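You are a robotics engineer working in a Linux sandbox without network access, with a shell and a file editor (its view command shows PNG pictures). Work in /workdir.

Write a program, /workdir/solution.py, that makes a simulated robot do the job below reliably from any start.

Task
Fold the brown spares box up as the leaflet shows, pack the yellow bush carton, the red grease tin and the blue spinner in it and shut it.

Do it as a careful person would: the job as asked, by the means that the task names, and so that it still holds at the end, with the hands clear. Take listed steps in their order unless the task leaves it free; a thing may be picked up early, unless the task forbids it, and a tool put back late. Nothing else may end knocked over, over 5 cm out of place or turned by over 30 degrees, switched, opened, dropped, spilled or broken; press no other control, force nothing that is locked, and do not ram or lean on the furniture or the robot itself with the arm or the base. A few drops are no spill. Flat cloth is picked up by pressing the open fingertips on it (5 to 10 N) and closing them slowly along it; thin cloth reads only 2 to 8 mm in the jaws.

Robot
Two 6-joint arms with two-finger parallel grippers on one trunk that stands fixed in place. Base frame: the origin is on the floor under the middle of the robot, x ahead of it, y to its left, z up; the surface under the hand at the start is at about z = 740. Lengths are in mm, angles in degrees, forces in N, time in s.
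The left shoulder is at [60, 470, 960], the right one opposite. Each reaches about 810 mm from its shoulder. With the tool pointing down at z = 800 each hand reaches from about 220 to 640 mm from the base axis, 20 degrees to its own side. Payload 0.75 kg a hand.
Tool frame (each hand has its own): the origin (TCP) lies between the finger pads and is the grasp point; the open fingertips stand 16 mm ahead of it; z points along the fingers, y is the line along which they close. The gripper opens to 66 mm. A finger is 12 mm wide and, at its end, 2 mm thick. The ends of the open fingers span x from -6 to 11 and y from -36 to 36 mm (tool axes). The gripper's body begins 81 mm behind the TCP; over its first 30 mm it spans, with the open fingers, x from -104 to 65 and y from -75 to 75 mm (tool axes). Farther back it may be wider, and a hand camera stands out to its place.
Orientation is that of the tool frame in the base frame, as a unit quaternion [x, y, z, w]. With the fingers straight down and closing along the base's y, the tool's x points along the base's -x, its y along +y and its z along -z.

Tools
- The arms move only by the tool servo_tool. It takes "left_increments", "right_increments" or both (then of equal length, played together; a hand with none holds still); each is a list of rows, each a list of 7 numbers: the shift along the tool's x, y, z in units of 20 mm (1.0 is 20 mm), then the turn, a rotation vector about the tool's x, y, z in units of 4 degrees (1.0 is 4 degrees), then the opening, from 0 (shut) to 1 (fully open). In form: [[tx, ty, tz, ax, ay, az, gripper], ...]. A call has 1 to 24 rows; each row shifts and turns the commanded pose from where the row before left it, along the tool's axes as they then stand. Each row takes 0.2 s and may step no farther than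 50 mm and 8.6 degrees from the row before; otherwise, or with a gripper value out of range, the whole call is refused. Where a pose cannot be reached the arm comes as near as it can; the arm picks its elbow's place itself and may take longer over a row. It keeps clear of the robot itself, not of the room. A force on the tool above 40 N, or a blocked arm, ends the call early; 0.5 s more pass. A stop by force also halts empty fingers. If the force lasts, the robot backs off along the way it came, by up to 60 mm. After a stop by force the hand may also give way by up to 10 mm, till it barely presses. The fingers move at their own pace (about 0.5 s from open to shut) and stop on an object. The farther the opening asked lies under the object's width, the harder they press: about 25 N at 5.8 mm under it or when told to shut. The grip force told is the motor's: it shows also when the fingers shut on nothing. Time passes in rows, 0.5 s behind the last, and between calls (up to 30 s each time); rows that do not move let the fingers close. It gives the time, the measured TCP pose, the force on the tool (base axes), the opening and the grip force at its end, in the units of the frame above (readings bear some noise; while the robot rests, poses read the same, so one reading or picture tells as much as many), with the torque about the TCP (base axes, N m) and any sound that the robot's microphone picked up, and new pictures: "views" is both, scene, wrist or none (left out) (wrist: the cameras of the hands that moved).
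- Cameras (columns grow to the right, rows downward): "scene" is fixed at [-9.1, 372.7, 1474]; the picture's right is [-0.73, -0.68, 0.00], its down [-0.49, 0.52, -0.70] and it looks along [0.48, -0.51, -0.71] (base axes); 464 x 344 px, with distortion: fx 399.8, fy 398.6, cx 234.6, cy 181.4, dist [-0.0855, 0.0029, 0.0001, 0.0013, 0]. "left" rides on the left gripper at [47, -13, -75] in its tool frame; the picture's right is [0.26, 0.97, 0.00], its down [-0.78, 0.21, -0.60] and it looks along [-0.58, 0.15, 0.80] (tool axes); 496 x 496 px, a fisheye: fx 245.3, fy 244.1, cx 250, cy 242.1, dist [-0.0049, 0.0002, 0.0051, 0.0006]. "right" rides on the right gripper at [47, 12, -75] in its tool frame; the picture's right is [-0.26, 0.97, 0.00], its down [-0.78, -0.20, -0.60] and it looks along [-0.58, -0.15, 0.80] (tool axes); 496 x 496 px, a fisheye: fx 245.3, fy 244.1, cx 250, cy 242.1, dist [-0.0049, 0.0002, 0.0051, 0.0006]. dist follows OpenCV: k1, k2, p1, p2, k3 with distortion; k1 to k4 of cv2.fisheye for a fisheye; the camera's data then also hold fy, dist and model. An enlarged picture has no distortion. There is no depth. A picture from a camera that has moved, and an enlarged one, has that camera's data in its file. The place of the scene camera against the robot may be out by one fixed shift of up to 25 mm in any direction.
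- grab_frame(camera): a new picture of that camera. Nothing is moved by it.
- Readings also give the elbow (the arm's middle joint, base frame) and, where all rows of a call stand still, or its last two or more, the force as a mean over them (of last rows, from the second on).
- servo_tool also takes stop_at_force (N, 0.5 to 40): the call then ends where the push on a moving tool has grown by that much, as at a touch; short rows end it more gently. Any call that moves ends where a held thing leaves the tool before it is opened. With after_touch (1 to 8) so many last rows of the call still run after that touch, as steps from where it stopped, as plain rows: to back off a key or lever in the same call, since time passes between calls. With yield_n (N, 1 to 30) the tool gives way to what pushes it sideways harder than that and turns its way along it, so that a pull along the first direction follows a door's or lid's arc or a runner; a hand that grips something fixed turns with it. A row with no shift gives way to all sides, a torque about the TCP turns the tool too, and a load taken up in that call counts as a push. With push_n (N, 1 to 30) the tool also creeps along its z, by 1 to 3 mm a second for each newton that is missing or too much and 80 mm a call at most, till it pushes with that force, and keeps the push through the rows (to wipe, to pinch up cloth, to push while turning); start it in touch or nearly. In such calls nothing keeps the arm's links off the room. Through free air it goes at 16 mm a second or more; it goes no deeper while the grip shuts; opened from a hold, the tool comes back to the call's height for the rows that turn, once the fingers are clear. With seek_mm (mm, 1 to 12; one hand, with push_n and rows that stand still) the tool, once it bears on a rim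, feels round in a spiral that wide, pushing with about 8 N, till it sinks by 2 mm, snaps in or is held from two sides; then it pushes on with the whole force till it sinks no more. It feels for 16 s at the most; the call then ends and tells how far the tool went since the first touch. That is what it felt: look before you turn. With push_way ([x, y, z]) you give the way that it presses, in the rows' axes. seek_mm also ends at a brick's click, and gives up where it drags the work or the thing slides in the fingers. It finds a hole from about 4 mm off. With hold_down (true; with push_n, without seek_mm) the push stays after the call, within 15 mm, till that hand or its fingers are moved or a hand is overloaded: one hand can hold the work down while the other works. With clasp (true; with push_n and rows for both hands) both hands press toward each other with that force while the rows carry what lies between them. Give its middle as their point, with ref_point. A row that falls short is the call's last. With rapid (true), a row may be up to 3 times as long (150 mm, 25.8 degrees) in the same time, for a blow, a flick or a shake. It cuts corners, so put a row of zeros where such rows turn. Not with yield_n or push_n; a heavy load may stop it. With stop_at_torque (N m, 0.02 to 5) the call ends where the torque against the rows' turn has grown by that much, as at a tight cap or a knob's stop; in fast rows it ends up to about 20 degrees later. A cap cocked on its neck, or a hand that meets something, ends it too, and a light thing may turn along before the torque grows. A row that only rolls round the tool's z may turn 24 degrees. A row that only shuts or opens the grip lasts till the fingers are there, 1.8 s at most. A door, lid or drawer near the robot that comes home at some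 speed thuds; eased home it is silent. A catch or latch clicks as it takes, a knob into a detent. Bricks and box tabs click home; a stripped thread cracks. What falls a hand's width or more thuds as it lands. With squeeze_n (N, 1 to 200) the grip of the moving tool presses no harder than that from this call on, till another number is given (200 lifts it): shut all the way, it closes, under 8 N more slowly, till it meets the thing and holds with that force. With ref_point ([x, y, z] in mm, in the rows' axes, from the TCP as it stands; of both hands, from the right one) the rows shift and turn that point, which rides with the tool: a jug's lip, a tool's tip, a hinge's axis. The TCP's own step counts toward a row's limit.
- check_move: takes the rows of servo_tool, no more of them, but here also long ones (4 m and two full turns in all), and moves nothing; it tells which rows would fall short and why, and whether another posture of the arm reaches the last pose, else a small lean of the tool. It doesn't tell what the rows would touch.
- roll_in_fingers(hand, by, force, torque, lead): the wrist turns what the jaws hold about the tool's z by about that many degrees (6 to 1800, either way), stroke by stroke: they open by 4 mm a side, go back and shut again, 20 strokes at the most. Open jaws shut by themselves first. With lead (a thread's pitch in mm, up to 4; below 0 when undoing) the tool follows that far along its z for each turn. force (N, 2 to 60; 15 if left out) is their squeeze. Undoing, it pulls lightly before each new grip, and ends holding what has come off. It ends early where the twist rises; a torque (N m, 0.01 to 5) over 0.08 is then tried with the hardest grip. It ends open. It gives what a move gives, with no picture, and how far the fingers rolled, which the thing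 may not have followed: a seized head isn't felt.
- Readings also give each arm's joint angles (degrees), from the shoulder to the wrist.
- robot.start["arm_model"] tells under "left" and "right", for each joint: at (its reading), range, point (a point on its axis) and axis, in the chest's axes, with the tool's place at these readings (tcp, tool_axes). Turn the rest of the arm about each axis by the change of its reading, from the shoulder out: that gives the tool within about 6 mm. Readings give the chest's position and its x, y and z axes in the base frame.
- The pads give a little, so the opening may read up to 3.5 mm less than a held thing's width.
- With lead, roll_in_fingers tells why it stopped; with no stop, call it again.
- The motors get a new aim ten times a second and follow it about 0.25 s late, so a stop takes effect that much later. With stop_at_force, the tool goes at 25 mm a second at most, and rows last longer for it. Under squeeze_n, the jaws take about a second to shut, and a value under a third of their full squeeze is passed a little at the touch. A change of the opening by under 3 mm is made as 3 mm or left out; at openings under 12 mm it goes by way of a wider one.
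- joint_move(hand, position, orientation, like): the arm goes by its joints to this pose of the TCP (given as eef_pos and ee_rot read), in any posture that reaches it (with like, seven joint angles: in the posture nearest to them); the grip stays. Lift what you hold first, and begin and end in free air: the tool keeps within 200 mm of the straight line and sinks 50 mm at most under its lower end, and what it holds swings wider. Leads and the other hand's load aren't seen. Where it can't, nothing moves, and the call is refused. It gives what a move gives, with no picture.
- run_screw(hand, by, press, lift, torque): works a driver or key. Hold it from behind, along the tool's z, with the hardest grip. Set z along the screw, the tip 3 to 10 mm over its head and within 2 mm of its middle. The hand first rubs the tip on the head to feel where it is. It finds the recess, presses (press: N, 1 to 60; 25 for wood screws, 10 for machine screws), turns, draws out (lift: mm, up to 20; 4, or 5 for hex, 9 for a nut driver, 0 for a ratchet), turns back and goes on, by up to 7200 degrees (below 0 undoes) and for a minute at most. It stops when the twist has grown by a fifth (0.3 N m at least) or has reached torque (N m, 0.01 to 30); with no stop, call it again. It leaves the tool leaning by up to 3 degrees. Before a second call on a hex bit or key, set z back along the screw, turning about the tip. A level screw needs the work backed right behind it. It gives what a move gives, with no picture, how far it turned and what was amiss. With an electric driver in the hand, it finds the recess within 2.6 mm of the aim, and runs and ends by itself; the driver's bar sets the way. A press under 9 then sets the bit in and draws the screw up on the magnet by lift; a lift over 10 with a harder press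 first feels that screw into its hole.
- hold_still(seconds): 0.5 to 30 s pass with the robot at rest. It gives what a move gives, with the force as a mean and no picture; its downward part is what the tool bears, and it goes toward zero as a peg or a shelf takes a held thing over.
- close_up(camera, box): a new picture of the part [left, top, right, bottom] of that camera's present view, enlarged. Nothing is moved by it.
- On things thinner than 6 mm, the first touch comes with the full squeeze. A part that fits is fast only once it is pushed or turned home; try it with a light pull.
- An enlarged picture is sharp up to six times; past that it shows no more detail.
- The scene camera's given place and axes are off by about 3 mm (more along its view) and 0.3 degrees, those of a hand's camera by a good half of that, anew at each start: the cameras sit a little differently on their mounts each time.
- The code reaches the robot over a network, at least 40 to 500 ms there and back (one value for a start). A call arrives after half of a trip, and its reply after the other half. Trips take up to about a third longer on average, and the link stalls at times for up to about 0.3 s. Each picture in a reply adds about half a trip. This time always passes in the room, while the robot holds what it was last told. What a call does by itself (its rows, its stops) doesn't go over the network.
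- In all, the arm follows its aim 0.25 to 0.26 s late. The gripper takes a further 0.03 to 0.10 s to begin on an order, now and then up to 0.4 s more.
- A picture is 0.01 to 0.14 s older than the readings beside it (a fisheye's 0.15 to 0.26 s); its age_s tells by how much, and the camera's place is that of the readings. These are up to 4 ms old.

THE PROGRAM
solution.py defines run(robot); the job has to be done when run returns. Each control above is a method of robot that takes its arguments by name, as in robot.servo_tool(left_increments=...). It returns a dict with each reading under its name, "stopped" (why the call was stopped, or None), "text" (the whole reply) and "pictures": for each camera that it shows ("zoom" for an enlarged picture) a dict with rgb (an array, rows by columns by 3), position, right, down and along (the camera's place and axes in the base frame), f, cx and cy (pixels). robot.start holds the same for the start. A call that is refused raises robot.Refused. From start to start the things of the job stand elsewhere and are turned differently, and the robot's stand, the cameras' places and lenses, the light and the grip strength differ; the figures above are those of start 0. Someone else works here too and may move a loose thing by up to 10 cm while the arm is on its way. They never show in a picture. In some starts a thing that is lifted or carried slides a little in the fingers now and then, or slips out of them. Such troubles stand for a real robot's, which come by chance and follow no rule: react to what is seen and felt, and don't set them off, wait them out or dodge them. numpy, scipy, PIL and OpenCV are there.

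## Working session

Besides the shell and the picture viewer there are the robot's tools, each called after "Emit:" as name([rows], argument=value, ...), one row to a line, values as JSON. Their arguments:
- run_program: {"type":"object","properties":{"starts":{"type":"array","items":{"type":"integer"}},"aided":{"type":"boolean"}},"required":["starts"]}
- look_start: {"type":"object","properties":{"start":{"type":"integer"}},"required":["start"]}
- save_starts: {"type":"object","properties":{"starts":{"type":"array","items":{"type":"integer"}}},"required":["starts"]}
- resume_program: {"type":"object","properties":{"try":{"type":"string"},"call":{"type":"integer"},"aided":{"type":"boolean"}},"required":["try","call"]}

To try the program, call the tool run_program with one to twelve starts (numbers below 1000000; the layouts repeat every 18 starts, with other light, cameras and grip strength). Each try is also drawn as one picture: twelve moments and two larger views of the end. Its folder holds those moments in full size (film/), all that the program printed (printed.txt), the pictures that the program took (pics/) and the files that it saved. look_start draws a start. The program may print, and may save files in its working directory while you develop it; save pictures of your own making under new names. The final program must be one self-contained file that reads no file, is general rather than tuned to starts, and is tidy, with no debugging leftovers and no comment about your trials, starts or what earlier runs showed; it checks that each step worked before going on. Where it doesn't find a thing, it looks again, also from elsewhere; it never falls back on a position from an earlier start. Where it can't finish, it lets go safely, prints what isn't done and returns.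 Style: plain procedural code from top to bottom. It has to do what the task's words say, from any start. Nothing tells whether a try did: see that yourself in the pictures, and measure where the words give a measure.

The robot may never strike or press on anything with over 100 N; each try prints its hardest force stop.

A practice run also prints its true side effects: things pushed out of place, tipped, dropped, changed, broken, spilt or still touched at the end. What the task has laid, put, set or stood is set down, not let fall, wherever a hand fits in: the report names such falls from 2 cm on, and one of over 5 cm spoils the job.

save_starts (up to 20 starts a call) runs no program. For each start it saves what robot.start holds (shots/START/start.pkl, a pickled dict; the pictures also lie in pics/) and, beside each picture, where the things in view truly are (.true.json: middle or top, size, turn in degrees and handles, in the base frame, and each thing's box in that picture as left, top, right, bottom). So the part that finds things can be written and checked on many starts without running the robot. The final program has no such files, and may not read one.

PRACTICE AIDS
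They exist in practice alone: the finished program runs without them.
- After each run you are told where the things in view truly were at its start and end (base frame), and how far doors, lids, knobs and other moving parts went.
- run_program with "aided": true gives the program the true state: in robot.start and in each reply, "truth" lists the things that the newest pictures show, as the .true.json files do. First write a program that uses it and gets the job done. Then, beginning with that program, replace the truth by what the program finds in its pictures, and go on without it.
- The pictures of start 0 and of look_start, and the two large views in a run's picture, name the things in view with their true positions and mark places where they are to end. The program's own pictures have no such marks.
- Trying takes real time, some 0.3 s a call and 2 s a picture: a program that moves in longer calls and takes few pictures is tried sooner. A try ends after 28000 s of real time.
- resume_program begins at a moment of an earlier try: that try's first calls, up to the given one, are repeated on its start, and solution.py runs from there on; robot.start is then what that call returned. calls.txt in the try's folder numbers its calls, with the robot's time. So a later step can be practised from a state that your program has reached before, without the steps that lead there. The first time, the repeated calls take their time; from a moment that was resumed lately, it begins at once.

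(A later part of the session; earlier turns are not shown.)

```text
truly, parts that move: brown spares box inner wall turns from 90 (shut) to 0 (open) degrees: 0 at the start, 0 to 109.2 on the way, 88.9 at the end; brown spares box right side turns from 90 (shut) to 0 (open) degrees: -0 at the start, -0 to 147.2 on the way, 89.2 at the end; brown spares box right front ear turns from 90 (shut) to 0 (open) degrees: -0 at the start, -29.9 to 149.5 on the way, 89.6 at the end; brown spares box wall top turns from 90 (shut) to 0 (open) degrees: -0 at the start, -0 to 97.5 on the way, 90.3 at the end; brown spares box front wall turns from 90 (shut) to 0 (open) degrees: -0 at the start, -0 to 91.2 on the way, 89.4 at the end; brown spares box right back ear turns from 90 (shut) to 0 (open) degrees: 0 at the start, -29.8 to 148.9 on the way, 89.4 at the end; brown spares box left front ear turns from 90 (shut) to 0 (open) degrees: -0 at the start, -10.6 to 148.3 on the way, 89.6 at the end; brown spares box back wall turns from 90 (shut) to 0 (open) degrees: -0 at the start, -1.7 to 87.4 on the way, 87.4 at the end
The box is folded, packed and shut.

start 13: the program ran to its end; ended at 1129 s after 709 calls; force stops 2, the hardest at 44 N; side effects: none; picture: runs/095_start13/film.png
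truly, at the start (base frame, mm): brown spares box middle [417.0, -46.0, 749.0], turned 179.0 degrees; yellow bush carton middle [491.0, 203.0, 758.0], turned 45.0 degrees; brown spares box inside top [417.0, -48.0, 751.0], turned 179.0 degrees; red grease tin middle [307.0, 148.0, 758.0], turned -29.0 degrees; blue spinner middle [351.0, 270.0, 758.0], turned -152.0 degrees; brown spares box inner wall middle [420.0, 124.0, 749.0], turned to 0.0 degrees (shut 90.0, open 0.0); brown spares box wall top middle [420.0, 95.0, 749.0], turned to -0.0 degrees (shut 90.0, open 0.0); brown spares box right side middle [310.0, -44.0, 749.0], turned to -0.0 degrees (shut 90.0, open 0.0); brown spares box right back ear middle [308.0, -155.0, 749.0], turned to 0.0 degrees (shut 90.0, open 0.0); brown spares box right front ear middle [312.0, 69.0, 749.0], turned to -0.0 degrees (shut 90.0, open 0.0); brown spares box front wall middle [419.0, 66.0, 749.0], turned to -0.0 degrees (shut 90.0, open 0.0); black work board middle [416.0, -93.0, 744.0], turned -91.0 degrees; purple plug middle [493.0, 391.0, 746.0], turned 90.0 degrees; brown spares box back wall middle [415.0, -158.0, 749.0], turned to -0.0 degrees (shut 90.0, open 0.0); brown spares box right lid wing middle [316.0, -266.0, 749.0], turned to 0.0 degrees (shut 90.0, open 0.0); brown spares box left front ear middle [526.0, 64.0, 749.0], turned to -0.0 degrees (shut 90.0, open 0.0)
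truly, at the end (base frame, mm): brown spares box middle [396.0, -5.0, 750.0], turned 179.0 degrees; brown spares box inside top [396.0, -7.0, 751.0], turned 179.0 degrees; brown spares box inner wall middle [398.0, 164.0, 750.0], turned to -0.0 degrees (shut 90.0, open 0.0); purple plug middle [493.0, 391.0, 746.0], turned 90.0 degrees; brown spares box lid flap middle [394.0, -327.0, 750.0], turned to 0.0 degrees (shut 90.0, open 0.0); red plug middle [493.0, 433.0, 746.0], turned 90.0 degrees; brown spares box wall top middle [398.0, 136.0, 750.0], turned to -0.0 degrees (shut 90.0, open 0.0); brown spares box right front ear middle [292.0, 108.0, 759.0], turned to -0.0 degrees (shut 90.0, open 0.0); white plug middle [493.0, 475.0, 746.0], turned 90.0 degrees; brown spares box front wall middle [397.0, 107.0, 750.0], turned to 0.0 degrees (shut 90.0, open 0.0); brown spares box right lid wing middle [298.0, -227.0, 749.0], turned to -0.0 degrees (shut 90.0, open 0.0); brown spares box lid middle [394.0, -225.0, 749.0], turned to 0.0 degrees (shut 90.0, open 0.0); brown spares box left lid wing middle [491.0, -229.0, 750.0], turned to 0.0 degrees (shut 90.0, open 0.0); brown spares box left front ear middle [504.0, 106.0, 750.0], turned to 0.0 degrees (shut 90.0, open 0.0); purple lead middle [612.0, 390.0, 743.0]; red lead middle [612.0, 433.0, 743.0]
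truly, parts that move: brown spares box inner wall turns from 90 (shut) to 0 (open) degrees: 0 at the start, 0 to 0 on the way, -0 at the end; brown spares box wall top turns from 90 (shut) to 0 (open) degrees: -0 at the start, -0 to -0 on the way, -0 at the end; brown spares box right side turns from 90 (shut) to 0 (open) degrees: -0 at the start, -0 to 50 on the way, 21.9 at the end; brown spares box right back ear turns from 90 (shut) to 0 (open) degrees: 0 at the start, 0 to 0 on the way, 0 at the end; brown spares box right front ear turns from 90 (shut) to 0 (open) degrees: -0 at the start, -0 to -0 on the way, -0 at the end; brown spares box front wall turns from 90 (shut) to 0 (open) degrees: -0 at the start, -0 to 0.1 on the way, 0 at the end; brown spares box back wall turns from 90 (shut) to 0 (open) degrees: -0 at the start, -0 to 0.2 on the way, -0 at the end; brown spares box right lid wing turns from 90 (shut) to 0 (open) degrees: 0 at the start, 0 to 0 on the way, -0 at the end
While folding the sides: a hand met something in its way.
While folding the sides: a hand met something in its way.
While folding the sides: the near side does not stand.
Not done: folding the sides, folding the front ears, folding the front wall, folding the back ears, folding the back wall, folding the wings and the tuck flap, packing the three things, shutting the lid.

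start 16: the program ran to its end; ended at 1514 s after 751 calls; force stops 0; side effects: none; picture: runs/095_start16/film.png
truly, at the start (base frame, mm): brown spares box middle [401.0, -91.0, 749.0], turned -179.0 degrees; yellow bush carton middle [538.0, 190.0, 758.0], turned 15.0 degrees; brown spares box inside top [401.0, -93.0, 751.0], turned -179.0 degrees; red grease tin middle [350.0, 255.0, 757.0], turned 146.0 degrees; blue spinner middle [407.0, 146.0, 758.0], turned 151.0 degrees; brown spares box right side middle [294.0, -94.0, 749.0], turned to -0.0 degrees (shut 90.0, open 0.0); brown spares box right front ear middle [291.0, 18.0, 749.0], turned to -0.0 degrees (shut 90.0, open 0.0); brown spares box right back ear middle [297.0, -206.0, 749.0], turned to 0.0 degrees (shut 90.0, open 0.0); black work board middle [402.0, -138.0, 744.0], turned -89.0 degrees; brown spares box front wall middle [398.0, 21.0, 749.0], turned to -0.0 degrees (shut 90.0, open 0.0); brown spares box back wall middle [404.0, -204.0, 749.0], turned to -0.0 degrees (shut 90.0, open 0.0); brown spares box inner wall middle [397.0, 78.0, 749.0], turned to 0.0 degrees (shut 90.0, open 0.0); purple plug middle [493.0, 341.0, 746.0], turned 90.0 degrees; brown spares box wall top middle [398.0, 50.0, 749.0], turned to 0.0 degrees (shut 90.0, open 0.0); red plug middle [493.0, 383.0, 746.0], turned 90.0 degrees; brown spares box left side middle [508.0, -89.0, 749.0], turned to -0.0 degrees (shut 90.0, open 0.0)
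truly, at the end (base frame, mm): brown spares box middle [388.0, 3.0, 749.0], turned -179.0 degrees; yellow bush carton middle [358.0, 25.0, 761.0], turned -89.0 degrees; brown spares box inside top [389.0, 1.0, 751.0], turned -179.0 degrees; red grease tin middle [363.0, -33.0, 761.0], turned 146.0 degrees; blue spinner middle [416.0, -1.0, 761.0], turned 156.0 degrees; purple plug middle [493.0, 341.0, 746.0], turned 90.0 degrees; red plug middle [493.0, 383.0, 746.0], turned 90.0 degrees; white plug middle [493.0, 425.0, 746.0], turned 90.0 degrees; brown spares box wall top middle [387.0, 86.0, 801.0], turned to 83.6 degrees (shut 90.0, open 0.0); brown spares box right front ear middle [334.0, 85.0, 775.0], turned to 89.6 degrees (shut 90.0, open 0.0); brown spares box front wall middle [387.0, 89.0, 775.0], turned to 89.5 degrees (shut 90.0, open 0.0); brown spares box inner wall middle [387.0, 82.0, 776.0], turned to 95.5 degrees (shut 90.0, open 0.0); brown spares box lid flap middle [387.0, 78.0, 779.0], turned to 87.9 degrees (shut 90.0, open 0.0); purple lead middle [612.0, 340.0, 743.0]; red lead middle [612.0, 383.0, 743.0]; brown spares box lid middle [389.0, -4.0, 800.0], turned to 91.9 degrees (shut 90.0, open 0.0)
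truly, parts that move: brown spares box right side turns from 90 (shut) to 0 (open) degrees: -0 at the start, -0 to 146.8 on the way, 89.3 at the end; brown spares box right front ear turns from 90 (shut) to 0 (open) degrees: -0 at the start, -27.9 to 148.3 on the way, 89.6 at the end; brown spares box right back ear turns from 90 (shut) to 0 (open) degrees: 0 at the start, -27.9 to 149.1 on the way, 89.5 at the end; brown spares box front wall turns from 90 (shut) to 0 (open) degrees: -0 at the start, -0 to 90.8 on the way, 89.5 at the end; brown spares box back wall turns from 90 (shut) to 0 (open) degrees: -0 at the start, -1.7 to 88.2 on the way, 88.2 at the end; brown spares box inner wall turns from 90 (shut) to 0 (open) degrees: 0 at the start, 0 to 109.3 on the way, 95.5 at the end; brown spares box wall top turns from 90 (shut) to 0 (open) degrees: 0 at the start, 0 to 97.5 on the way, 83.6 at the end; brown spares box left side turns from 90 (shut) to 0 (open) degrees: -0 at the start, -0 to 142.8 on the way, 91.2 at the end
The box is folded, packed and shut.

start 17: the program ran to its end; ended at 1512 s after 784 calls; force stops 0; side effects: none; picture: runs/095_start17/film.png
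truly, at the start (base frame, mm): brown spares box middle [395.0, -148.0, 749.0], turned -179.0 degrees; yellow bush carton middle [385.0, 131.0, 758.0], turned 24.0 degrees; brown spares box inside top [395.0, -149.0, 751.0], turned -179.0 degrees; red grease tin middle [509.0, 39.0, 758.0], turned 162.0 degrees; blue spinner middle [282.0, 26.0, 758.0], turned 111.0 degrees; black work board middle [396.0, -194.0, 744.0], turned -89.0 degrees; brown spares box back wall middle [397.0, -260.0, 749.0], turned to -0.0 degrees (shut 90.0, open 0.0); brown spares box right side middle [288.0, -149.0, 749.0], turned to -0.0 degrees (shut 90.0, open 0.0); brown spares box right back ear middle [290.0, -261.0, 749.0], turned to 0.0 degrees (shut 90.0, open 0.0); brown spares box left side middle [502.0, -146.0, 749.0], turned to -0.0 degrees (shut 90.0, open 0.0); brown spares box left back ear middle [504.0, -258.0, 749.0], turned to 0.0 degrees (shut 90.0, open 0.0); brown spares box front wall middle [393.0, -35.0, 749.0], turned to -0.0 degrees (shut 90.0, open 0.0); brown spares box right front ear middle [286.0, -37.0, 749.0], turned to -0.0 degrees (shut 90.0, open 0.0); brown spares box inner wall middle [393.0, 22.0, 749.0], turned to 0.0 degrees (shut 90.0, open 0.0); brown spares box lid middle [398.0, -367.0, 749.0], turned to 0.0 degrees (shut 90.0, open 0.0); brown spares box wall top middle [393.0, -7.0, 749.0], turned to -0.0 degrees (shut 90.0, open 0.0)
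truly, at the end (base frame, mm): brown spares box middle [389.0, -2.0, 749.0], turned 180.0 degrees; yellow bush carton middle [360.0, 23.0, 761.0], turned -90.0 degrees; brown spares box inside top [389.0, -4.0, 751.0], turned 180.0 degrees; red grease tin middle [363.0, -37.0, 761.0], turned 133.0 degrees; blue spinner middle [416.0, -7.0, 761.0], turned 109.0 degrees; purple plug middle [493.0, 291.0, 746.0], turned 90.0 degrees; brown spares box wall top middle [389.0, 81.0, 801.0], turned to 90.3 degrees (shut 90.0, open 0.0); brown spares box right front ear middle [337.0, 81.0, 775.0], turned to 89.6 degrees (shut 90.0, open 0.0); brown spares box front wall middle [389.0, 84.0, 775.0], turned to 89.4 degrees (shut 90.0, open 0.0); brown spares box lid flap middle [389.0, 73.0, 786.0], turned to 88.8 degrees (shut 90.0, open 0.0); black work board middle [395.0, -194.0, 744.0], turned -89.0 degrees; red lead middle [612.0, 333.0, 743.0]; purple lead middle [612.0, 290.0, 743.0]; white lead middle [612.0, 375.0, 743.0]; brown spares box lid middle [389.0, -10.0, 804.0], turned to 90.5 degrees (shut 90.0, open 0.0); brown spares box right lid wing middle [313.0, -6.0, 784.0], turned to 93.0 degrees (shut 90.0, open 0.0)
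truly, parts that move: brown spares box back wall turns from 90 (shut) to 0 (open) degrees: -0 at the start, -1.7 to 88.4 on the way, 87.4 at the end; brown spares box right side turns from 90 (shut) to 0 (open) degrees: -0 at the start, -0 to 147.4 on the way, 89.3 at the end; brown spares box right back ear turns from 90 (shut) to 0 (open) degrees: 0 at the start, -30.7 to 148.8 on the way, 89.4 at the end; brown spares box left side turns from 90 (shut) to 0 (open) degrees: -0 at the start, -0 to 141.3 on the way, 91.4 at the end; brown spares box left back ear turns from 90 (shut) to 0 (open) degrees: 0 at the start, -13.9 to 149.7 on the way, 89.5 at the end; brown spares box front wall turns from 90 (shut) to 0 (open) degrees: -0 at the start, -0 to 90.7 on the way, 89.4 at the end; brown spares box right front ear turns from 90 (shut) to 0 (open) degrees: -0 at the start, -30.8 to 149 on the way, 89.6 at the end; brown spares box inner wall turns from 90 (shut) to 0 (open) degrees: 0 at the start, 0 to 108.5 on the way, 88.9 at the end
The box is folded, packed and shut.

start 20: the program ran to its end; ended at 1406 s after 854 calls; force stops 0; side effects: none; picture: runs/095_start20/film.png
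truly, at the start (base frame, mm): brown spares box middle [493.0, -263.0, 749.0], turned -180.0 degrees; yellow bush carton middle [503.0, -4.0, 758.0], turned 1.0 degrees; brown spares box inside top [493.0, -265.0, 751.0], turned -180.0 degrees; red grease tin middle [467.0, 133.0, 758.0], turned 124.0 degrees; blue spinner middle [300.0, 7.0, 758.0], turned 158.0 degrees; brown spares box right front ear middle [385.0, -152.0, 749.0], turned to -0.0 degrees (shut 90.0, open 0.0); brown spares box right side middle [386.0, -264.0, 749.0], turned to -0.0 degrees (shut 90.0, open 0.0); black work board middle [449.0, -239.0, 744.0], turned -88.0 degrees; brown spares box front wall middle [492.0, -151.0, 749.0], turned to -0.0 degrees (shut 90.0, open 0.0); brown spares box wall top middle [492.0, -122.0, 749.0], turned to -0.0 degrees (shut 90.0, open 0.0); brown spares box inner wall middle [492.0, -94.0, 749.0], turned to -0.0 degrees (shut 90.0, open 0.0); brown spares box right back ear middle [387.0, -376.0, 749.0], turned to 0.0 degrees (shut 90.0, open 0.0); brown spares box back wall middle [494.0, -376.0, 749.0], turned to -0.0 degrees (shut 90.0, open 0.0); purple plug middle [543.0, 241.0, 746.0], turned 90.0 degrees; brown spares box left front ear middle [599.0, -150.0, 749.0], turned to -0.0 degrees (shut 90.0, open 0.0); brown spares box left side middle [600.0, -263.0, 749.0], turned to -0.0 degrees (shut 90.0, open 0.0)
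truly, at the end (base frame, mm): brown spares box middle [389.0, -4.0, 749.0], turned 179.0 degrees; yellow bush carton middle [353.0, 20.0, 761.0], turned 91.0 degrees; brown spares box inside top [388.0, -6.0, 751.0], turned 179.0 degrees; red grease tin middle [360.0, -42.0, 761.0], turned 122.0 degrees; blue spinner middle [403.0, 48.0, 761.0], turned 172.0 degrees; brown spares box wall top middle [390.0, 80.0, 801.0], turned to 85.3 degrees (shut 90.0, open 0.0); white plug middle [543.0, 325.0, 746.0], turned 90.0 degrees; brown spares box right front ear middle [337.0, 80.0, 775.0], turned to 89.6 degrees (shut 90.0, open 0.0); red plug middle [543.0, 283.0, 746.0], turned 90.0 degrees; brown spares box front wall middle [390.0, 83.0, 775.0], turned to 89.5 degrees (shut 90.0, open 0.0); brown spares box lid flap middle [390.0, 71.0, 782.0], turned to 88.2 degrees (shut 90.0, open 0.0); brown spares box inner wall middle [390.0, 76.0, 776.0], turned to 93.8 degrees (shut 90.0, open 0.0); purple plug middle [543.0, 241.0, 746.0], turned 90.0 degrees; black work board middle [448.0, -238.0, 744.0], turned -88.0 degrees; brown spares box lid middle [388.0, -11.0, 802.0], turned to 91.4 degrees (shut 90.0, open 0.0); brown spares box right lid wing middle [312.0, -6.0, 782.0], turned to 93.0 degrees (shut 90.0, open 0.0)
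truly, parts that move: brown spares box right front ear turns from 90 (shut) to 0 (open) degrees: -0 at the start, -28.7 to 148.7 on the way, 89.6 at the end; brown spares box right side turns from 90 (shut) to 0 (open) degrees: -0 at the start, -0 to 147 on the way, 89.1 at the end; brown spares box front wall turns from 90 (shut) to 0 (open) degrees: -0 at the start, -0 to 91.5 on the way, 89.5 at the end; brown spares box wall top turns from 90 (shut) to 0 (open) degrees: -0 at the start, -0 to 97.5 on the way, 85.3 at the end; brown spares box inner wall turns from 90 (shut) to 0 (open) degrees: -0 at the start, -0 to 110.1 on the way, 93.8 at the end; brown spares box right back ear turns from 90 (shut) to 0 (open) degrees: 0 at the start, -28.7 to 148.8 on the way, 89.4 at the end; brown spares box back wall turns from 90 (shut) to 0 (open) degrees: -0 at the start, -1.8 to 88 on the way, 87.6 at the end; brown spares box left front ear turns from 90 (shut) to 0 (open) degrees: -0 at the start, -13.1 to 148.4 on the way, 89.6 at the end
While folding the front wall: INJECTED in rock_pinch.
The box is folded, packed and shut.

start 21: the program ran to its end; ended at 876 s after 497 calls; force stops 0; side effects: none; picture: runs/095_start21/film.png
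truly, at the start (base frame, mm): brown spares box middle [456.0, -78.0, 749.0], turned 180.0 degrees; yellow bush carton middle [607.0, 166.0, 758.0], turned 176.0 degrees; brown spares box inside top [456.0, -79.0, 751.0], turned 180.0 degrees; red grease tin middle [542.0, 184.0, 758.0], turned 178.0 degrees; blue spinner middle [352.0, 223.0, 758.0], turned 139.0 degrees; brown spares box right side middle [349.0, -77.0, 749.0], turned to -0.0 degrees (shut 90.0, open 0.0); brown spares box right back ear middle [349.0, -189.0, 749.0], turned to 0.0 degrees (shut 90.0, open 0.0); black work board middle [456.0, -124.0, 744.0], turned -90.0 degrees; brown spares box right front ear middle [350.0, 35.0, 749.0], turned to -0.0 degrees (shut 90.0, open 0.0); brown spares box back wall middle [456.0, -190.0, 749.0], turned to -0.0 degrees (shut 90.0, open 0.0); brown spares box front wall middle [457.0, 35.0, 749.0], turned to -0.0 degrees (shut 90.0, open 0.0); brown spares box wall top middle [457.0, 64.0, 749.0], turned to -0.0 degrees (shut 90.0, open 0.0); brown spares box right lid wing middle [359.0, -300.0, 749.0], turned to 0.0 degrees (shut 90.0, open 0.0); brown spares box inner wall middle [457.0, 92.0, 749.0], turned to 0.0 degrees (shut 90.0, open 0.0); brown spares box left side middle [564.0, -78.0, 749.0], turned to -0.0 degrees (shut 90.0, open 0.0); brown spares box lid middle [456.0, -297.0, 749.0], turned to 0.0 degrees (shut 90.0, open 0.0)
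truly, at the end (base frame, mm): brown spares box middle [388.0, -4.0, 749.0], turned 177.0 degrees; brown spares box inside top [388.0, -5.0, 751.0], turned 177.0 degrees; blue spinner middle [323.0, 351.0, 750.0], turned 140.0 degrees; brown spares box lid flap middle [368.0, -325.0, 749.0], turned to 0.0 degrees (shut 90.0, open 0.0); brown spares box inner wall middle [398.0, 166.0, 750.0], turned to -0.0 degrees (shut 90.0, open 0.0); brown spares box wall top middle [396.0, 137.0, 750.0], turned to -0.0 degrees (shut 90.0, open 0.0); brown spares box right front ear middle [336.0, 85.0, 779.0], turned to 86.2 degrees (shut 90.0, open 0.0); purple plug middle [543.0, 341.0, 746.0], turned 90.0 degrees; brown spares box lid middle [374.0, -222.0, 749.0], turned to -0.0 degrees (shut 90.0, open 0.0); brown spares box front wall middle [394.0, 109.0, 750.0], turned to 0.0 degrees (shut 90.0, open 0.0); brown spares box right lid wing middle [278.0, -220.0, 749.0], turned to 0.0 degrees (shut 90.0, open 0.0); brown spares box left front ear middle [448.0, 78.0, 778.0], turned to 87.2 degrees (shut 90.0, open 0.0); brown spares box left lid wing middle [471.0, -232.0, 749.0], turned to 0.0 degrees (shut 90.0, open 0.0); brown spares box right back ear middle [291.0, -109.0, 774.0], turned to -10.0 degrees (shut 90.0, open 0.0); brown spares box left back ear middle [465.0, -120.0, 775.0], turned to -0.4 degrees (shut 90.0, open 0.0); brown spares box right side middle [302.0, 2.0, 775.0], turned to 81.1 degrees (shut 90.0, open 0.0)
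truly, parts that move: brown spares box right side turns from 90 (shut) to 0 (open) degrees: -0 at the start, -0 to 144.6 on the way, 81.1 at the end; brown spares box right back ear turns from 90 (shut) to 0 (open) degrees: 0 at the start, -23.4 to 0 on the way, -10 at the end; brown spares box right front ear turns from 90 (shut) to 0 (open) degrees: -0 at the start, -23.4 to 148.1 on the way, 86.2 at the end; brown spares box back wall turns from 90 (shut) to 0 (open) degrees: -0 at the start, -0 to 0.2 on the way, 0 at the end; brown spares box front wall turns from 90 (shut) to 0 (open) degrees: -0 at the start, -0 to 0.1 on the way, 0 at the end; brown spares box wall top turns from 90 (shut) to 0 (open) degrees: -0 at the start, -0 to -0 on the way, -0 at the end; brown spares box right lid wing turns from 90 (shut) to 0 (open) degrees: 0 at the start, 0 to 0 on the way, 0 at the end; brown spares box inner wall turns from 90 (shut) to 0 (open) degrees: 0 at the start, 0 to 0 on the way, -0 at the end
While folding the front ears: the far front ear is not in the fingers.
While folding the front ears: the far front ear is not in the fingers.
While folding the front ears: the far front ear is not in the fingers.
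Not done: folding the front ears, folding the front wall, folding the back ears, folding the back wall, folding the wings and the tuck flap, packing the three things, shutting the lid.

start 22: the program ran to its end; ended at 1601 s after 907 calls; force stops 0; side effects: none; picture: runs/095_start22/film.png
truly, at the start (base frame, mm): brown spares box middle [457.0, -78.0, 749.0], turned 180.0 degrees; yellow bush carton middle [623.0, 227.0, 758.0], turned 3.0 degrees; brown spares box inside top [457.0, -79.0, 751.0], turned 180.0 degrees; red grease tin middle [438.0, 184.0, 758.0], turned 123.0 degrees; blue spinner middle [319.0, 104.0, 758.0], turned 117.0 degrees; brown spares box right side middle [350.0, -77.0, 749.0], turned to -0.0 degrees (shut 90.0, open 0.0); brown spares box right back ear middle [349.0, -188.0, 749.0], turned to 0.0 degrees (shut 90.0, open 0.0); brown spares box right front ear middle [351.0, 36.0, 749.0], turned to -0.0 degrees (shut 90.0, open 0.0); black work board middle [456.0, -124.0, 744.0], turned -90.0 degrees; brown spares box back wall middle [456.0, -190.0, 749.0], turned to -0.0 degrees (shut 90.0, open 0.0); brown spares box front wall middle [458.0, 35.0, 749.0], turned to -0.0 degrees (shut 90.0, open 0.0); brown spares box wall top middle [458.0, 64.0, 749.0], turned to -0.0 degrees (shut 90.0, open 0.0); brown spares box inner wall middle [458.0, 92.0, 749.0], turned to 0.0 degrees (shut 90.0, open 0.0); brown spares box right lid wing middle [358.0, -299.0, 749.0], turned to 0.0 degrees (shut 90.0, open 0.0); purple plug middle [543.0, 341.0, 746.0], turned 90.0 degrees; brown spares box left side middle [564.0, -79.0, 749.0], turned to -0.0 degrees (shut 90.0, open 0.0)
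truly, at the end (base frame, mm): brown spares box middle [384.0, 2.0, 749.0], turned 172.0 degrees; yellow bush carton middle [362.0, 50.0, 761.0], turned -98.0 degrees; brown spares box inside top [383.0, 1.0, 751.0], turned 172.0 degrees; red grease tin middle [355.0, -34.0, 761.0], turned 116.0 degrees; blue spinner middle [421.0, -8.0, 761.0], turned 107.0 degrees; brown spares box lid flap middle [349.0, -249.0, 892.0], turned to 78.1 degrees (shut 90.0, open 0.0); red plug middle [543.0, 383.0, 746.0], turned 90.0 degrees; purple plug middle [543.0, 341.0, 746.0], turned 90.0 degrees; white plug middle [543.0, 425.0, 746.0], turned 90.0 degrees; brown spares box lid middle [357.0, -191.0, 826.0], turned to -0.9 degrees (shut 90.0, open 0.0); brown spares box right lid wing middle [283.0, -172.0, 844.0], turned to 93.1 degrees (shut 90.0, open 0.0); brown spares box left lid wing middle [433.0, -193.0, 844.0], turned to 92.3 degrees (shut 90.0, open 0.0); red lead middle [662.0, 383.0, 743.0]; white lead middle [662.0, 425.0, 743.0]; purple lead middle [662.0, 340.0, 743.0]; brown spares box wall top middle [395.0, 85.0, 801.0], turned to 80.5 degrees (shut 90.0, open 0.0)
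truly, parts that move: brown spares box right side turns from 90 (shut) to 0 (open) degrees: -0 at the start, -0 to 143.7 on the way, 88.8 at the end; brown spares box right back ear turns from 90 (shut) to 0 (open) degrees: 0 at the start, -21 to 149.4 on the way, 89 at the end; brown spares box right front ear turns from 90 (shut) to 0 (open) degrees: -0 at the start, -21 to 148.4 on the way, 89.6 at the end; brown spares box back wall turns from 90 (shut) to 0 (open) degrees: -0 at the start, -1.7 to 88.8 on the way, 35.7 at the end; brown spares box front wall turns from 90 (shut) to 0 (open) degrees: -0 at the start, -0 to 90.7 on the way, 89.5 at the end; brown spares box wall top turns from 90 (shut) to 0 (open) degrees: -0 at the start, -0 to 97.4 on the way, 80.5 at the end; brown spares box inner wall turns from 90 (shut) to 0 (open) degrees: 0 at the start, 0 to 108.5 on the way, 98.6 at the end; brown spares box right lid wing turns from 90 (shut) to 0 (open) degrees: 0 at the start, 0 to 156.2 on the way, 93.1 at the end
While packing the three things: a thing slipped out of the fingers.
While packing the three things: the yellow bush carton could not be found.
While packing the three things: the yellow bush carton could not be found.
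While packing the three things: the yellow bush carton could not be found.

start 23: the program ran to its end; ended at 1436 s after 874 calls; force stops 0; side effects: none; picture: runs/095_start23/film.png
truly, at the start (base frame, mm): brown spares box middle [398.0, -147.0, 749.0], turned 179.0 degrees; yellow bush carton middle [379.0, 84.0, 758.0], turned 4.0 degrees; brown spares box inside top [398.0, -149.0, 751.0], turned 179.0 degrees; red grease tin middle [523.0, 62.0, 758.0], turned -131.0 degrees; blue spinner middle [372.0, 201.0, 757.0], turned 38.0 degrees; brown spares box right side middle [291.0, -145.0, 749.0], turned to -0.0 degrees (shut 90.0, open 0.0); brown spares box right front ear middle [293.0, -33.0, 749.0], turned to -0.0 degrees (shut 90.0, open 0.0); black work board middle [397.0, -194.0, 744.0], turned -91.0 degrees; brown spares box front wall middle [400.0, -35.0, 749.0], turned to -0.0 degrees (shut 90.0, open 0.0); brown spares box right back ear middle [288.0, -257.0, 749.0], turned to 0.0 degrees (shut 90.0, open 0.0); brown spares box wall top middle [401.0, -6.0, 749.0], turned to 0.0 degrees (shut 90.0, open 0.0); brown spares box back wall middle [395.0, -260.0, 749.0], turned to -0.0 degrees (shut 90.0, open 0.0); brown spares box inner wall middle [401.0, 22.0, 749.0], turned to 0.0 degrees (shut 90.0, open 0.0); brown spares box left side middle [505.0, -150.0, 749.0], turned to -0.0 degrees (shut 90.0, open 0.0); brown spares box left front ear middle [507.0, -37.0, 749.0], turned to -0.0 degrees (shut 90.0, open 0.0); brown spares box left back ear middle [502.0, -261.0, 749.0], turned to 0.0 degrees (shut 90.0, open 0.0)
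truly, at the end (base frame, mm): brown spares box middle [386.0, 32.0, 749.0], turned 172.0 degrees; brown spares box inside top [385.0, 30.0, 751.0], turned 172.0 degrees; brown spares box lid flap middle [396.0, 106.0, 804.0], turned to 92.5 degrees (shut 90.0, open 0.0); brown spares box wall top middle [397.0, 114.0, 800.0], turned to 94.1 degrees (shut 90.0, open 0.0); brown spares box lid middle [385.0, 24.0, 813.0], turned to 84.0 degrees (shut 90.0, open 0.0); brown spares box right lid wing middle [310.0, 40.0, 793.0], turned to 92.2 degrees (shut 90.0, open 0.0); brown spares box front wall middle [398.0, 118.0, 775.0], turned to 89.5 degrees (shut 90.0, open 0.0); brown spares box inner wall middle [397.0, 111.0, 775.0], turned to 85.1 degrees (shut 90.0, open 0.0); brown spares box left lid wing middle [481.0, 13.0, 815.0], turned to -4.9 degrees (shut 90.0, open 0.0); brown spares box right side middle [305.0, 43.0, 775.0], turned to 89.8 degrees (shut 90.0, open 0.0); brown spares box left side middle [467.0, 20.0, 775.0], turned to 89.6 degrees (shut 90.0, open 0.0); brown spares box back wall middle [373.0, -55.0, 775.0], turned to 87.5 degrees (shut 90.0, open 0.0); purple plug middle [493.0, 291.0, 746.0], turned 90.0 degrees; red plug middle [493.0, 333.0, 746.0], turned 90.0 degrees; black work board middle [396.0, -194.0, 744.0], turned -91.0 degrees; white plug middle [493.0, 375.0, 746.0], turned 90.0 degrees
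truly, parts that move: brown spares box right side turns from 90 (shut) to 0 (open) degrees: -0 at the start, -0 to 146.7 on the way, 89.8 at the end; brown spares box right front ear turns from 90 (shut) to 0 (open) degrees: -0 at the start, -27.9 to 149 on the way, 89.6 at the end; brown spares box front wall turns from 90 (shut) to 0 (open) degrees: -0 at the start, -0 to 90.7 on the way, 89.5 at the end; brown spares box right back ear turns from 90 (shut) to 0 (open) degrees: 0 at the start, -27.9 to 149.1 on the way, 89.4 at the end; brown spares box wall top turns from 90 (shut) to 0 (open) degrees: 0 at the start, 0 to 97.5 on the way, 94.1 at the end; brown spares box back wall turns from 90 (shut) to 0 (open) degrees: -0 at the start, -1.7 to 88.3 on the way, 87.5 at the end; brown spares box inner wall turns from 90 (shut) to 0 (open) degrees: 0 at the start, 0 to 109.5 on the way, 85.1 at the end; brown spares box left side turns from 90 (shut) to 0 (open) degrees: -0 at the start, -0 to 140.5 on the way, 89.6 at the end
While folding the wings and the tuck flap: INJECTED in fold_wing.
While folding the wings and the tuck flap: INJECTED in fold_tuck.
While packing the three things: a thing slipped out of the fingers.
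While shutting the lid: the lid sprang open.
While shutting the lid: the box could not be made out.

start 24: the program ran to its end; ended at 1520 s after 874 calls; force stops 0; side effects: none; picture: runs/095_start24/film.png
truly, at the start (base frame, mm): brown spares box middle [418.0, -44.0, 749.0], turned 179.0 degrees; yellow bush carton middle [287.0, 175.0, 758.0], turned 8.0 degrees; brown spares box inside top [418.0, -46.0, 751.0], turned 179.0 degrees; red grease tin middle [419.0, 208.0, 758.0], turned 13.0 degrees; blue spinner middle [423.0, 275.0, 758.0], turned -170.0 degrees; brown spares box right side middle [311.0, -42.0, 749.0], turned to -0.0 degrees (shut 90.0, open 0.0); brown spares box right back ear middle [309.0, -153.0, 749.0], turned to 0.0 degrees (shut 90.0, open 0.0); brown spares box right front ear middle [313.0, 71.0, 749.0], turned to -0.0 degrees (shut 90.0, open 0.0); black work board middle [417.0, -91.0, 744.0], turned -91.0 degrees; brown spares box back wall middle [416.0, -156.0, 749.0], turned to -0.0 degrees (shut 90.0, open 0.0); brown spares box front wall middle [420.0, 68.0, 749.0], turned to -0.0 degrees (shut 90.0, open 0.0); brown spares box right lid wing middle [317.0, -264.0, 749.0], turned to 0.0 degrees (shut 90.0, open 0.0); brown spares box inner wall middle [421.0, 126.0, 749.0], turned to 0.0 degrees (shut 90.0, open 0.0); brown spares box wall top middle [421.0, 97.0, 749.0], turned to -0.0 degrees (shut 90.0, open 0.0); brown spares box lid middle [414.0, -263.0, 749.0], turned to 0.0 degrees (shut 90.0, open 0.0); brown spares box left side middle [525.0, -46.0, 749.0], turned to -0.0 degrees (shut 90.0, open 0.0)
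truly, at the end (base frame, mm): brown spares box middle [389.0, -2.0, 749.0], turned -179.0 degrees; yellow bush carton middle [358.0, 21.0, 761.0], turned -89.0 degrees; brown spares box inside top [389.0, -3.0, 751.0], turned -179.0 degrees; red grease tin middle [362.0, -36.0, 761.0], turned 13.0 degrees; blue spinner middle [414.0, -3.0, 761.0], turned -168.0 degrees; purple plug middle [493.0, 391.0, 746.0], turned 90.0 degrees; brown spares box wall top middle [388.0, 82.0, 801.0], turned to 85.9 degrees (shut 90.0, open 0.0); red plug middle [493.0, 433.0, 746.0], turned 90.0 degrees; brown spares box right front ear middle [335.0, 81.0, 775.0], turned to 89.6 degrees (shut 90.0, open 0.0); brown spares box front wall middle [388.0, 85.0, 775.0], turned to 89.5 degrees (shut 90.0, open 0.0); white plug middle [493.0, 475.0, 746.0], turned 90.0 degrees; brown spares box inner wall middle [388.0, 78.0, 776.0], turned to 93.3 degrees (shut 90.0, open 0.0); brown spares box lid flap middle [388.0, 74.0, 780.0], turned to 87.5 degrees (shut 90.0, open 0.0); purple lead middle [612.0, 390.0, 743.0]; brown spares box lid middle [389.0, -9.0, 801.0], turned to 92.1 degrees (shut 90.0, open 0.0); red lead middle [612.0, 433.0, 743.0]
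truly, parts that move: brown spares box right side turns from 90 (shut) to 0 (open) degrees: -0 at the start, -0 to 148.1 on the way, 89.2 at the end; brown spares box right back ear turns from 90 (shut) to 0 (open) degrees: 0 at the start, -33.8 to 148.5 on the way, 89.4 at the end; brown spares box right front ear turns from 90 (shut) to 0 (open) degrees: -0 at the start, -33.9 to 148.5 on the way, 89.6 at the end; brown spares box back wall turns from 90 (shut) to 0 (open) degrees: -0 at the start, -1.8 to 87.7 on the way, 87.5 at the end; brown spares box front wall turns from 90 (shut) to 0 (open) degrees: -0 at the start, -0 to 90.7 on the way, 89.5 at the end; brown spares box right lid wing turns from 90 (shut) to 0 (open) degrees: 0 at the start, 0 to 157.6 on the way, 93.5 at the end; brown spares box inner wall turns from 90 (shut) to 0 (open) degrees: 0 at the start, 0 to 107.9 on the way, 93.3 at the end; brown spares box wall top turns from 90 (shut) to 0 (open) degrees: -0 at the start, -0 to 97.7 on the way, 85.9 at the end
While folding the sides: INJECTED in sweep_side.
While folding the front ears: INJECTED in fold_ear.
While folding the front wall: INJECTED in raise_front.
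While folding the back wall: INJECTED in fold_back.
The box is folded, packed and shut.

start 26: the program ran to its end; ended at 1638 s after 945 calls; force stops 1, the hardest at 40 N; side effects: none; picture: runs/095_start26/film.png
truly, at the start (base frame, mm): brown spares box middle [432.0, -125.0, 749.0], turned -177.0 degrees; yellow bush carton middle [617.0, 204.0, 758.0], turned -54.0 degrees; brown spares box inside top [432.0, -126.0, 751.0], turned -177.0 degrees; red grease tin middle [352.0, 255.0, 755.0], turned -31.0 degrees; blue spinner middle [336.0, 170.0, 758.0], turned -18.0 degrees; brown spares box right side middle [325.0, -131.0, 749.0], turned to -0.0 degrees (shut 90.0, open 0.0); brown spares box right front ear middle [319.0, -18.0, 749.0], turned to -0.0 degrees (shut 90.0, open 0.0); brown spares box front wall middle [426.0, -12.0, 749.0], turned to -0.0 degrees (shut 90.0, open 0.0); brown spares box wall top middle [424.0, 16.0, 749.0], turned to 0.0 degrees (shut 90.0, open 0.0); black work board middle [455.0, -150.0, 744.0], turned -91.0 degrees; purple plug middle [543.0, 341.0, 746.0], turned 90.0 degrees; brown spares box right back ear middle [332.0, -242.0, 749.0], turned to 0.0 degrees (shut 90.0, open 0.0); brown spares box inner wall middle [423.0, 45.0, 749.0], turned to 0.0 degrees (shut 90.0, open 0.0); red plug middle [543.0, 383.0, 746.0], turned 90.0 degrees; brown spares box back wall middle [439.0, -237.0, 749.0], turned to -0.0 degrees (shut 90.0, open 0.0); brown spares box left side middle [539.0, -118.0, 749.0], turned to -0.0 degrees (shut 90.0, open 0.0)
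truly, at the end (base frame, mm): brown spares box middle [385.0, -16.0, 749.0], turned 178.0 degrees; yellow bush carton middle [356.0, 9.0, 761.0], turned -93.0 degrees; brown spares box inside top [384.0, -18.0, 751.0], turned 178.0 degrees; red grease tin middle [356.0, -50.0, 761.0], turned -35.0 degrees; blue spinner middle [413.0, -22.0, 761.0], turned -19.0 degrees; brown spares box wall top middle [388.0, 67.0, 800.0], turned to 90.8 degrees (shut 90.0, open 0.0); purple plug middle [543.0, 341.0, 746.0], turned 90.0 degrees; brown spares box right front ear middle [335.0, 69.0, 775.0], turned to 89.6 degrees (shut 90.0, open 0.0); brown spares box front wall middle [388.0, 71.0, 775.0], turned to 89.4 degrees (shut 90.0, open 0.0); white plug middle [543.0, 425.0, 746.0], turned 90.0 degrees; brown spares box lid flap middle [388.0, 59.0, 783.0], turned to 88.1 degrees (shut 90.0, open 0.0); brown spares box inner wall middle [388.0, 64.0, 775.0], turned to 88.4 degrees (shut 90.0, open 0.0); brown spares box back wall middle [381.0, -104.0, 775.0], turned to 87.5 degrees (shut 90.0, open 0.0); brown spares box right back ear middle [328.0, -97.0, 775.0], turned to 89.4 degrees (shut 90.0, open 0.0); black work board middle [453.0, -149.0, 744.0], turned -91.0 degrees; brown spares box left back ear middle [434.0, -102.0, 775.0], turned to 89.5 degrees (shut 90.0, open 0.0)
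truly, parts that move: brown spares box right side turns from 90 (shut) to 0 (open) degrees: -0 at the start, -0 to 143.3 on the way, 89.3 at the end; brown spares box right front ear turns from 90 (shut) to 0 (open) degrees: -0 at the start, -19.9 to 149 on the way, 89.6 at the end; brown spares box front wall turns from 90 (shut) to 0 (open) degrees: -0 at the start, -0 to 91.4 on the way, 89.4 at the end; brown spares box wall top turns from 90 (shut) to 0 (open) degrees: 0 at the start, 0 to 97.8 on the way, 90.8 at the end; brown spares box right back ear turns from 90 (shut) to 0 (open) degrees: 0 at the start, -19.9 to 149 on the way, 89.4 at the end; brown spares box inner wall turns from 90 (shut) to 0 (open) degrees: 0 at the start, 0 to 107.5 on the way, 88.4 at the end; brown spares box back wall turns from 90 (shut) to 0 (open) degrees: -0 at the start, -1.7 to 87.6 on the way, 87.5 at the end; brown spares box left side turns from 90 (shut) to 0 (open) degrees: -0 at the start, -0 to 140.9 on the way, 90 at the end
While clearing the board: INJECTED in set_down.
While folding the sides: a hand met something in its way.
While folding the front wall: INJECTED in roll_front.
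The box is folded, packed and shut.
```

```bash
cd /workdir; OMP_NUM_THREADS=1 python3 tc.py '095_*' -1 | cut -c1-330; echo; OMP_NUM_THREADS=1 python3 tc.py '095_*' 1 | tr '\n' ';' | cut -c1-600; echo; for s in 13 26; do echo "--- $s"; sed -n '/== step 3/,/TROUBLE/p' runs/095_start$s/log.txt | grep -vE "travel|settle" | tail -14 | sed -E 's/ +/ /g; s/fold_side>//' | cut -c1-130; done
```

```text
start10 2.4>2.2 g60 n6
start13 2.2>2.0 g58 n0 | 2.6>2.4 g58 n9 | 2.3>1.9 g55 n0 | 2.7>2.4 g54 n0 | 2.4>2.1 g55 n0 | 2.8>2.8 g59 n1 | 1.8>1.9 g54 n0 | 2.2>2.0 g54 n0 | 2.7>2.2 g52 n0 | 2.2>2.2 g54 n0 | 3.0>2.8 g57 n1 | 2.0>1.7 g54 n0 | 2.5>2.1 g54 n0 | 2.6>2.5 g52 n0 | 2.2>2.1 g54 n0 | 2.9>2.9 g58 n0 | 2.0>1.7 g57 n9 | 2.4>2.0 g53 n0 | 2.5>2.5 g52 n0 |
start16 2.3>2.3 g61 n9
start17 2.5>2.4 g62 n9
start20 2.2>2.2 g62 n9
start21 2.2>2.3 g59 n8
start22 2.5>2.3 g58 n6
start23 2.3>2.3 g61 n9
start24 2.1>1.9 g60 n9
start26 2.4>2.3 g60 n1 | 2.8>2.9 g61 n9
start5 2.3>2.3 g60 n5 | 2.6>2.4 g57 n0 | 2.3>2.2 g59 n9
start7 2.2>1.9 g58 n0 | 2.6>2.2 g57 n0 | 2.3>2.2 g57 n0 | 2.9>2.9 g56 n0 | 1.8>1.5 g58 n0 | 2.5>2.6 g57 n0 | 2.5>2.2 g57 n0 | 2.1>2.4 g57 n0 | 2.9>2.8 g57 n0 | 2.0>2.2 g57 n0 | 2.3>2.0 g58 n0 | 2.9>2.7 g56 n0 | 2.5>2.5 g55 n0 | 2.9>2.8 g55 n0 | 1.9>1.9 g55 n0 | 2.3>2.2 g53 n0 | 2.7>2.6 g54 n0 | 2.5>2.2 g54 n0 | 2.9>2.7 g52 n0 | 

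start10 2.0>2.0 g62 n8;start13 ;start16 2.2>2.2 g62 n8;start17 2.0>2.0 g60 n8;start20 1.7>2.0 g59 n8;start21 2.3>2.1 g64 n8;start22 1.8>2.2 g62 n8;start23 2.0>2.1 g62 n9;start24 2.2>2.3 g58 n9;start26 1.9>1.8 g63 n6 | 2.0>1.7 g62 n9;start5 1.7>2.1 g61 n5 | -1.8>-6.3 g64 n7;start7 ;

--- 13
## look 251 r True 98 [391.8 -1.4] -1.6 err [0.1 0.5 0.1] 
257 crack_side r [-105. -46. 0.] e [-1.6 -0.5 -0.5] Fz 16 g 66.0 | box-0,-0,0 
258 crack_side r [-102. -48. -0.] e [ 0.3 -2.9 -0.4] Fz 16 g 58.0 | box-0,-0,0 
259 crack_side r [-103. -49. 2.] e [-0.4 -1.9 0.3] Fz 17 g 55.9 | box-0,-0,0 sN=5
260 crack_side r [-103. -49. 4.] e [-0.6 -1.9 0.3] Fz 17 g 55.8 | box-0,-0,0 sN=9
261 crack_side r [-102. -49. 7.] e [-0.4 -2. 0.5] Fz 19 g 55.4 | box-0,-0,0 sN=14
262 crack_side r [-102. -49. 8.] e [-0.3 -1.9 0.2] Fz 19 g 55.3 | box-0,-0,0 sN=18
263 crack_side r [-101. -49. 10.] e [-0.3 -1.8 0.2] Fz 20 g 54.9 | box-0,-0,0 sN=22
264 crack_side r [-100. -49. 12.] e [-0.2 -1.6 0.2] Fz 21 g 54.6 | box-0,-0,0 sN=26
265 crack_side r [-99. -49. 14.] e [-0.1 -1.4 0.1] Fz 21 g 53.9 | box-0,-0,0 sN=30
266 crack_side r [-98. -48. 15.] e [-0. -1.2 -0. ] Fz 24 g 53.4 | box-0,-0,0 sN=35
267 crack_side r [-97. -48. 17.] e [-0.3 -1. 0.1] Fz 26 g 53.0 | box-0,-0,0 sN=39
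 >> 268 stopped in row 2 (right hand): the force on the tool passed its limit at 44 N (the readings are from after the stop); the 
## TROUBLE 268 crack_side a hand met something in its way
--- 26
400 press>touch_down l [-35. 51. 2.] e [0.3 0.7 0.3] Fz 13 g 0.0 | box1,0,0 
401 press>touch_down l [-35. 51. 2.] e [ 0. 0.3 -0.2] Fz 22 g 0.0 | box1,0,0 
## look 404 r True 97 [397.6 -10.9] -0.6 err [-0.7 -0.3 -0. ] 
408 crack_side r [102. -56. 2.] e [-1.5 -1.2 -0.2] Fz 27 g 66.0 | box0,0,0 
409 crack_side r [100. -56. 2.] e [ 0.8 -0.2 0. ] Fz 21 g 63.2 | box0,0,0 
410 crack_side r [100. -57. 4.] e [-0.4 -0.1 -0.2] Fz 18 g 63.2 | box0,0,-0 sF=4
411 crack_side r [ 99. -57. 6.] e [-0.7 -0.2 -0.2] Fz 17 g 62.9 | box-0,0,-0 sF=9
412 crack_side r [ 99. -57. 8.] e [-1.1 -0.3 -0.3] Fz 14 g 62.6 | box-0,0,-0 sF=14
413 crack_side r [ 98. -57. 10.] e [-1.5 -0.4 -0.3] Fz 16 g 62.0 | box-0,0,-0 sF=19
414 crack_side r [ 97. -58. 13.] e [-1.7 -1.4 -0.3] Fz 16 g 61.1 | box-1,0,-0 sF=24
415 crack_side r [ 96. -58. 14.] e [-1.9 -1.6 -0.3] Fz 16 g 60.1 | box-1,0,-0 sF=29
416 crack_side r [ 72. -56. 3.] e [-24.4 0.1 -13.7] Fz 16 g 0.0 | box-1,0,-0 sF=9
 >> 417 stopped in row 3 (left hand): the force on the tool passed its limit at 40 N (the readings are from after the stop); the c
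## TROUBLE 417 crack_side a hand met something in its way
```

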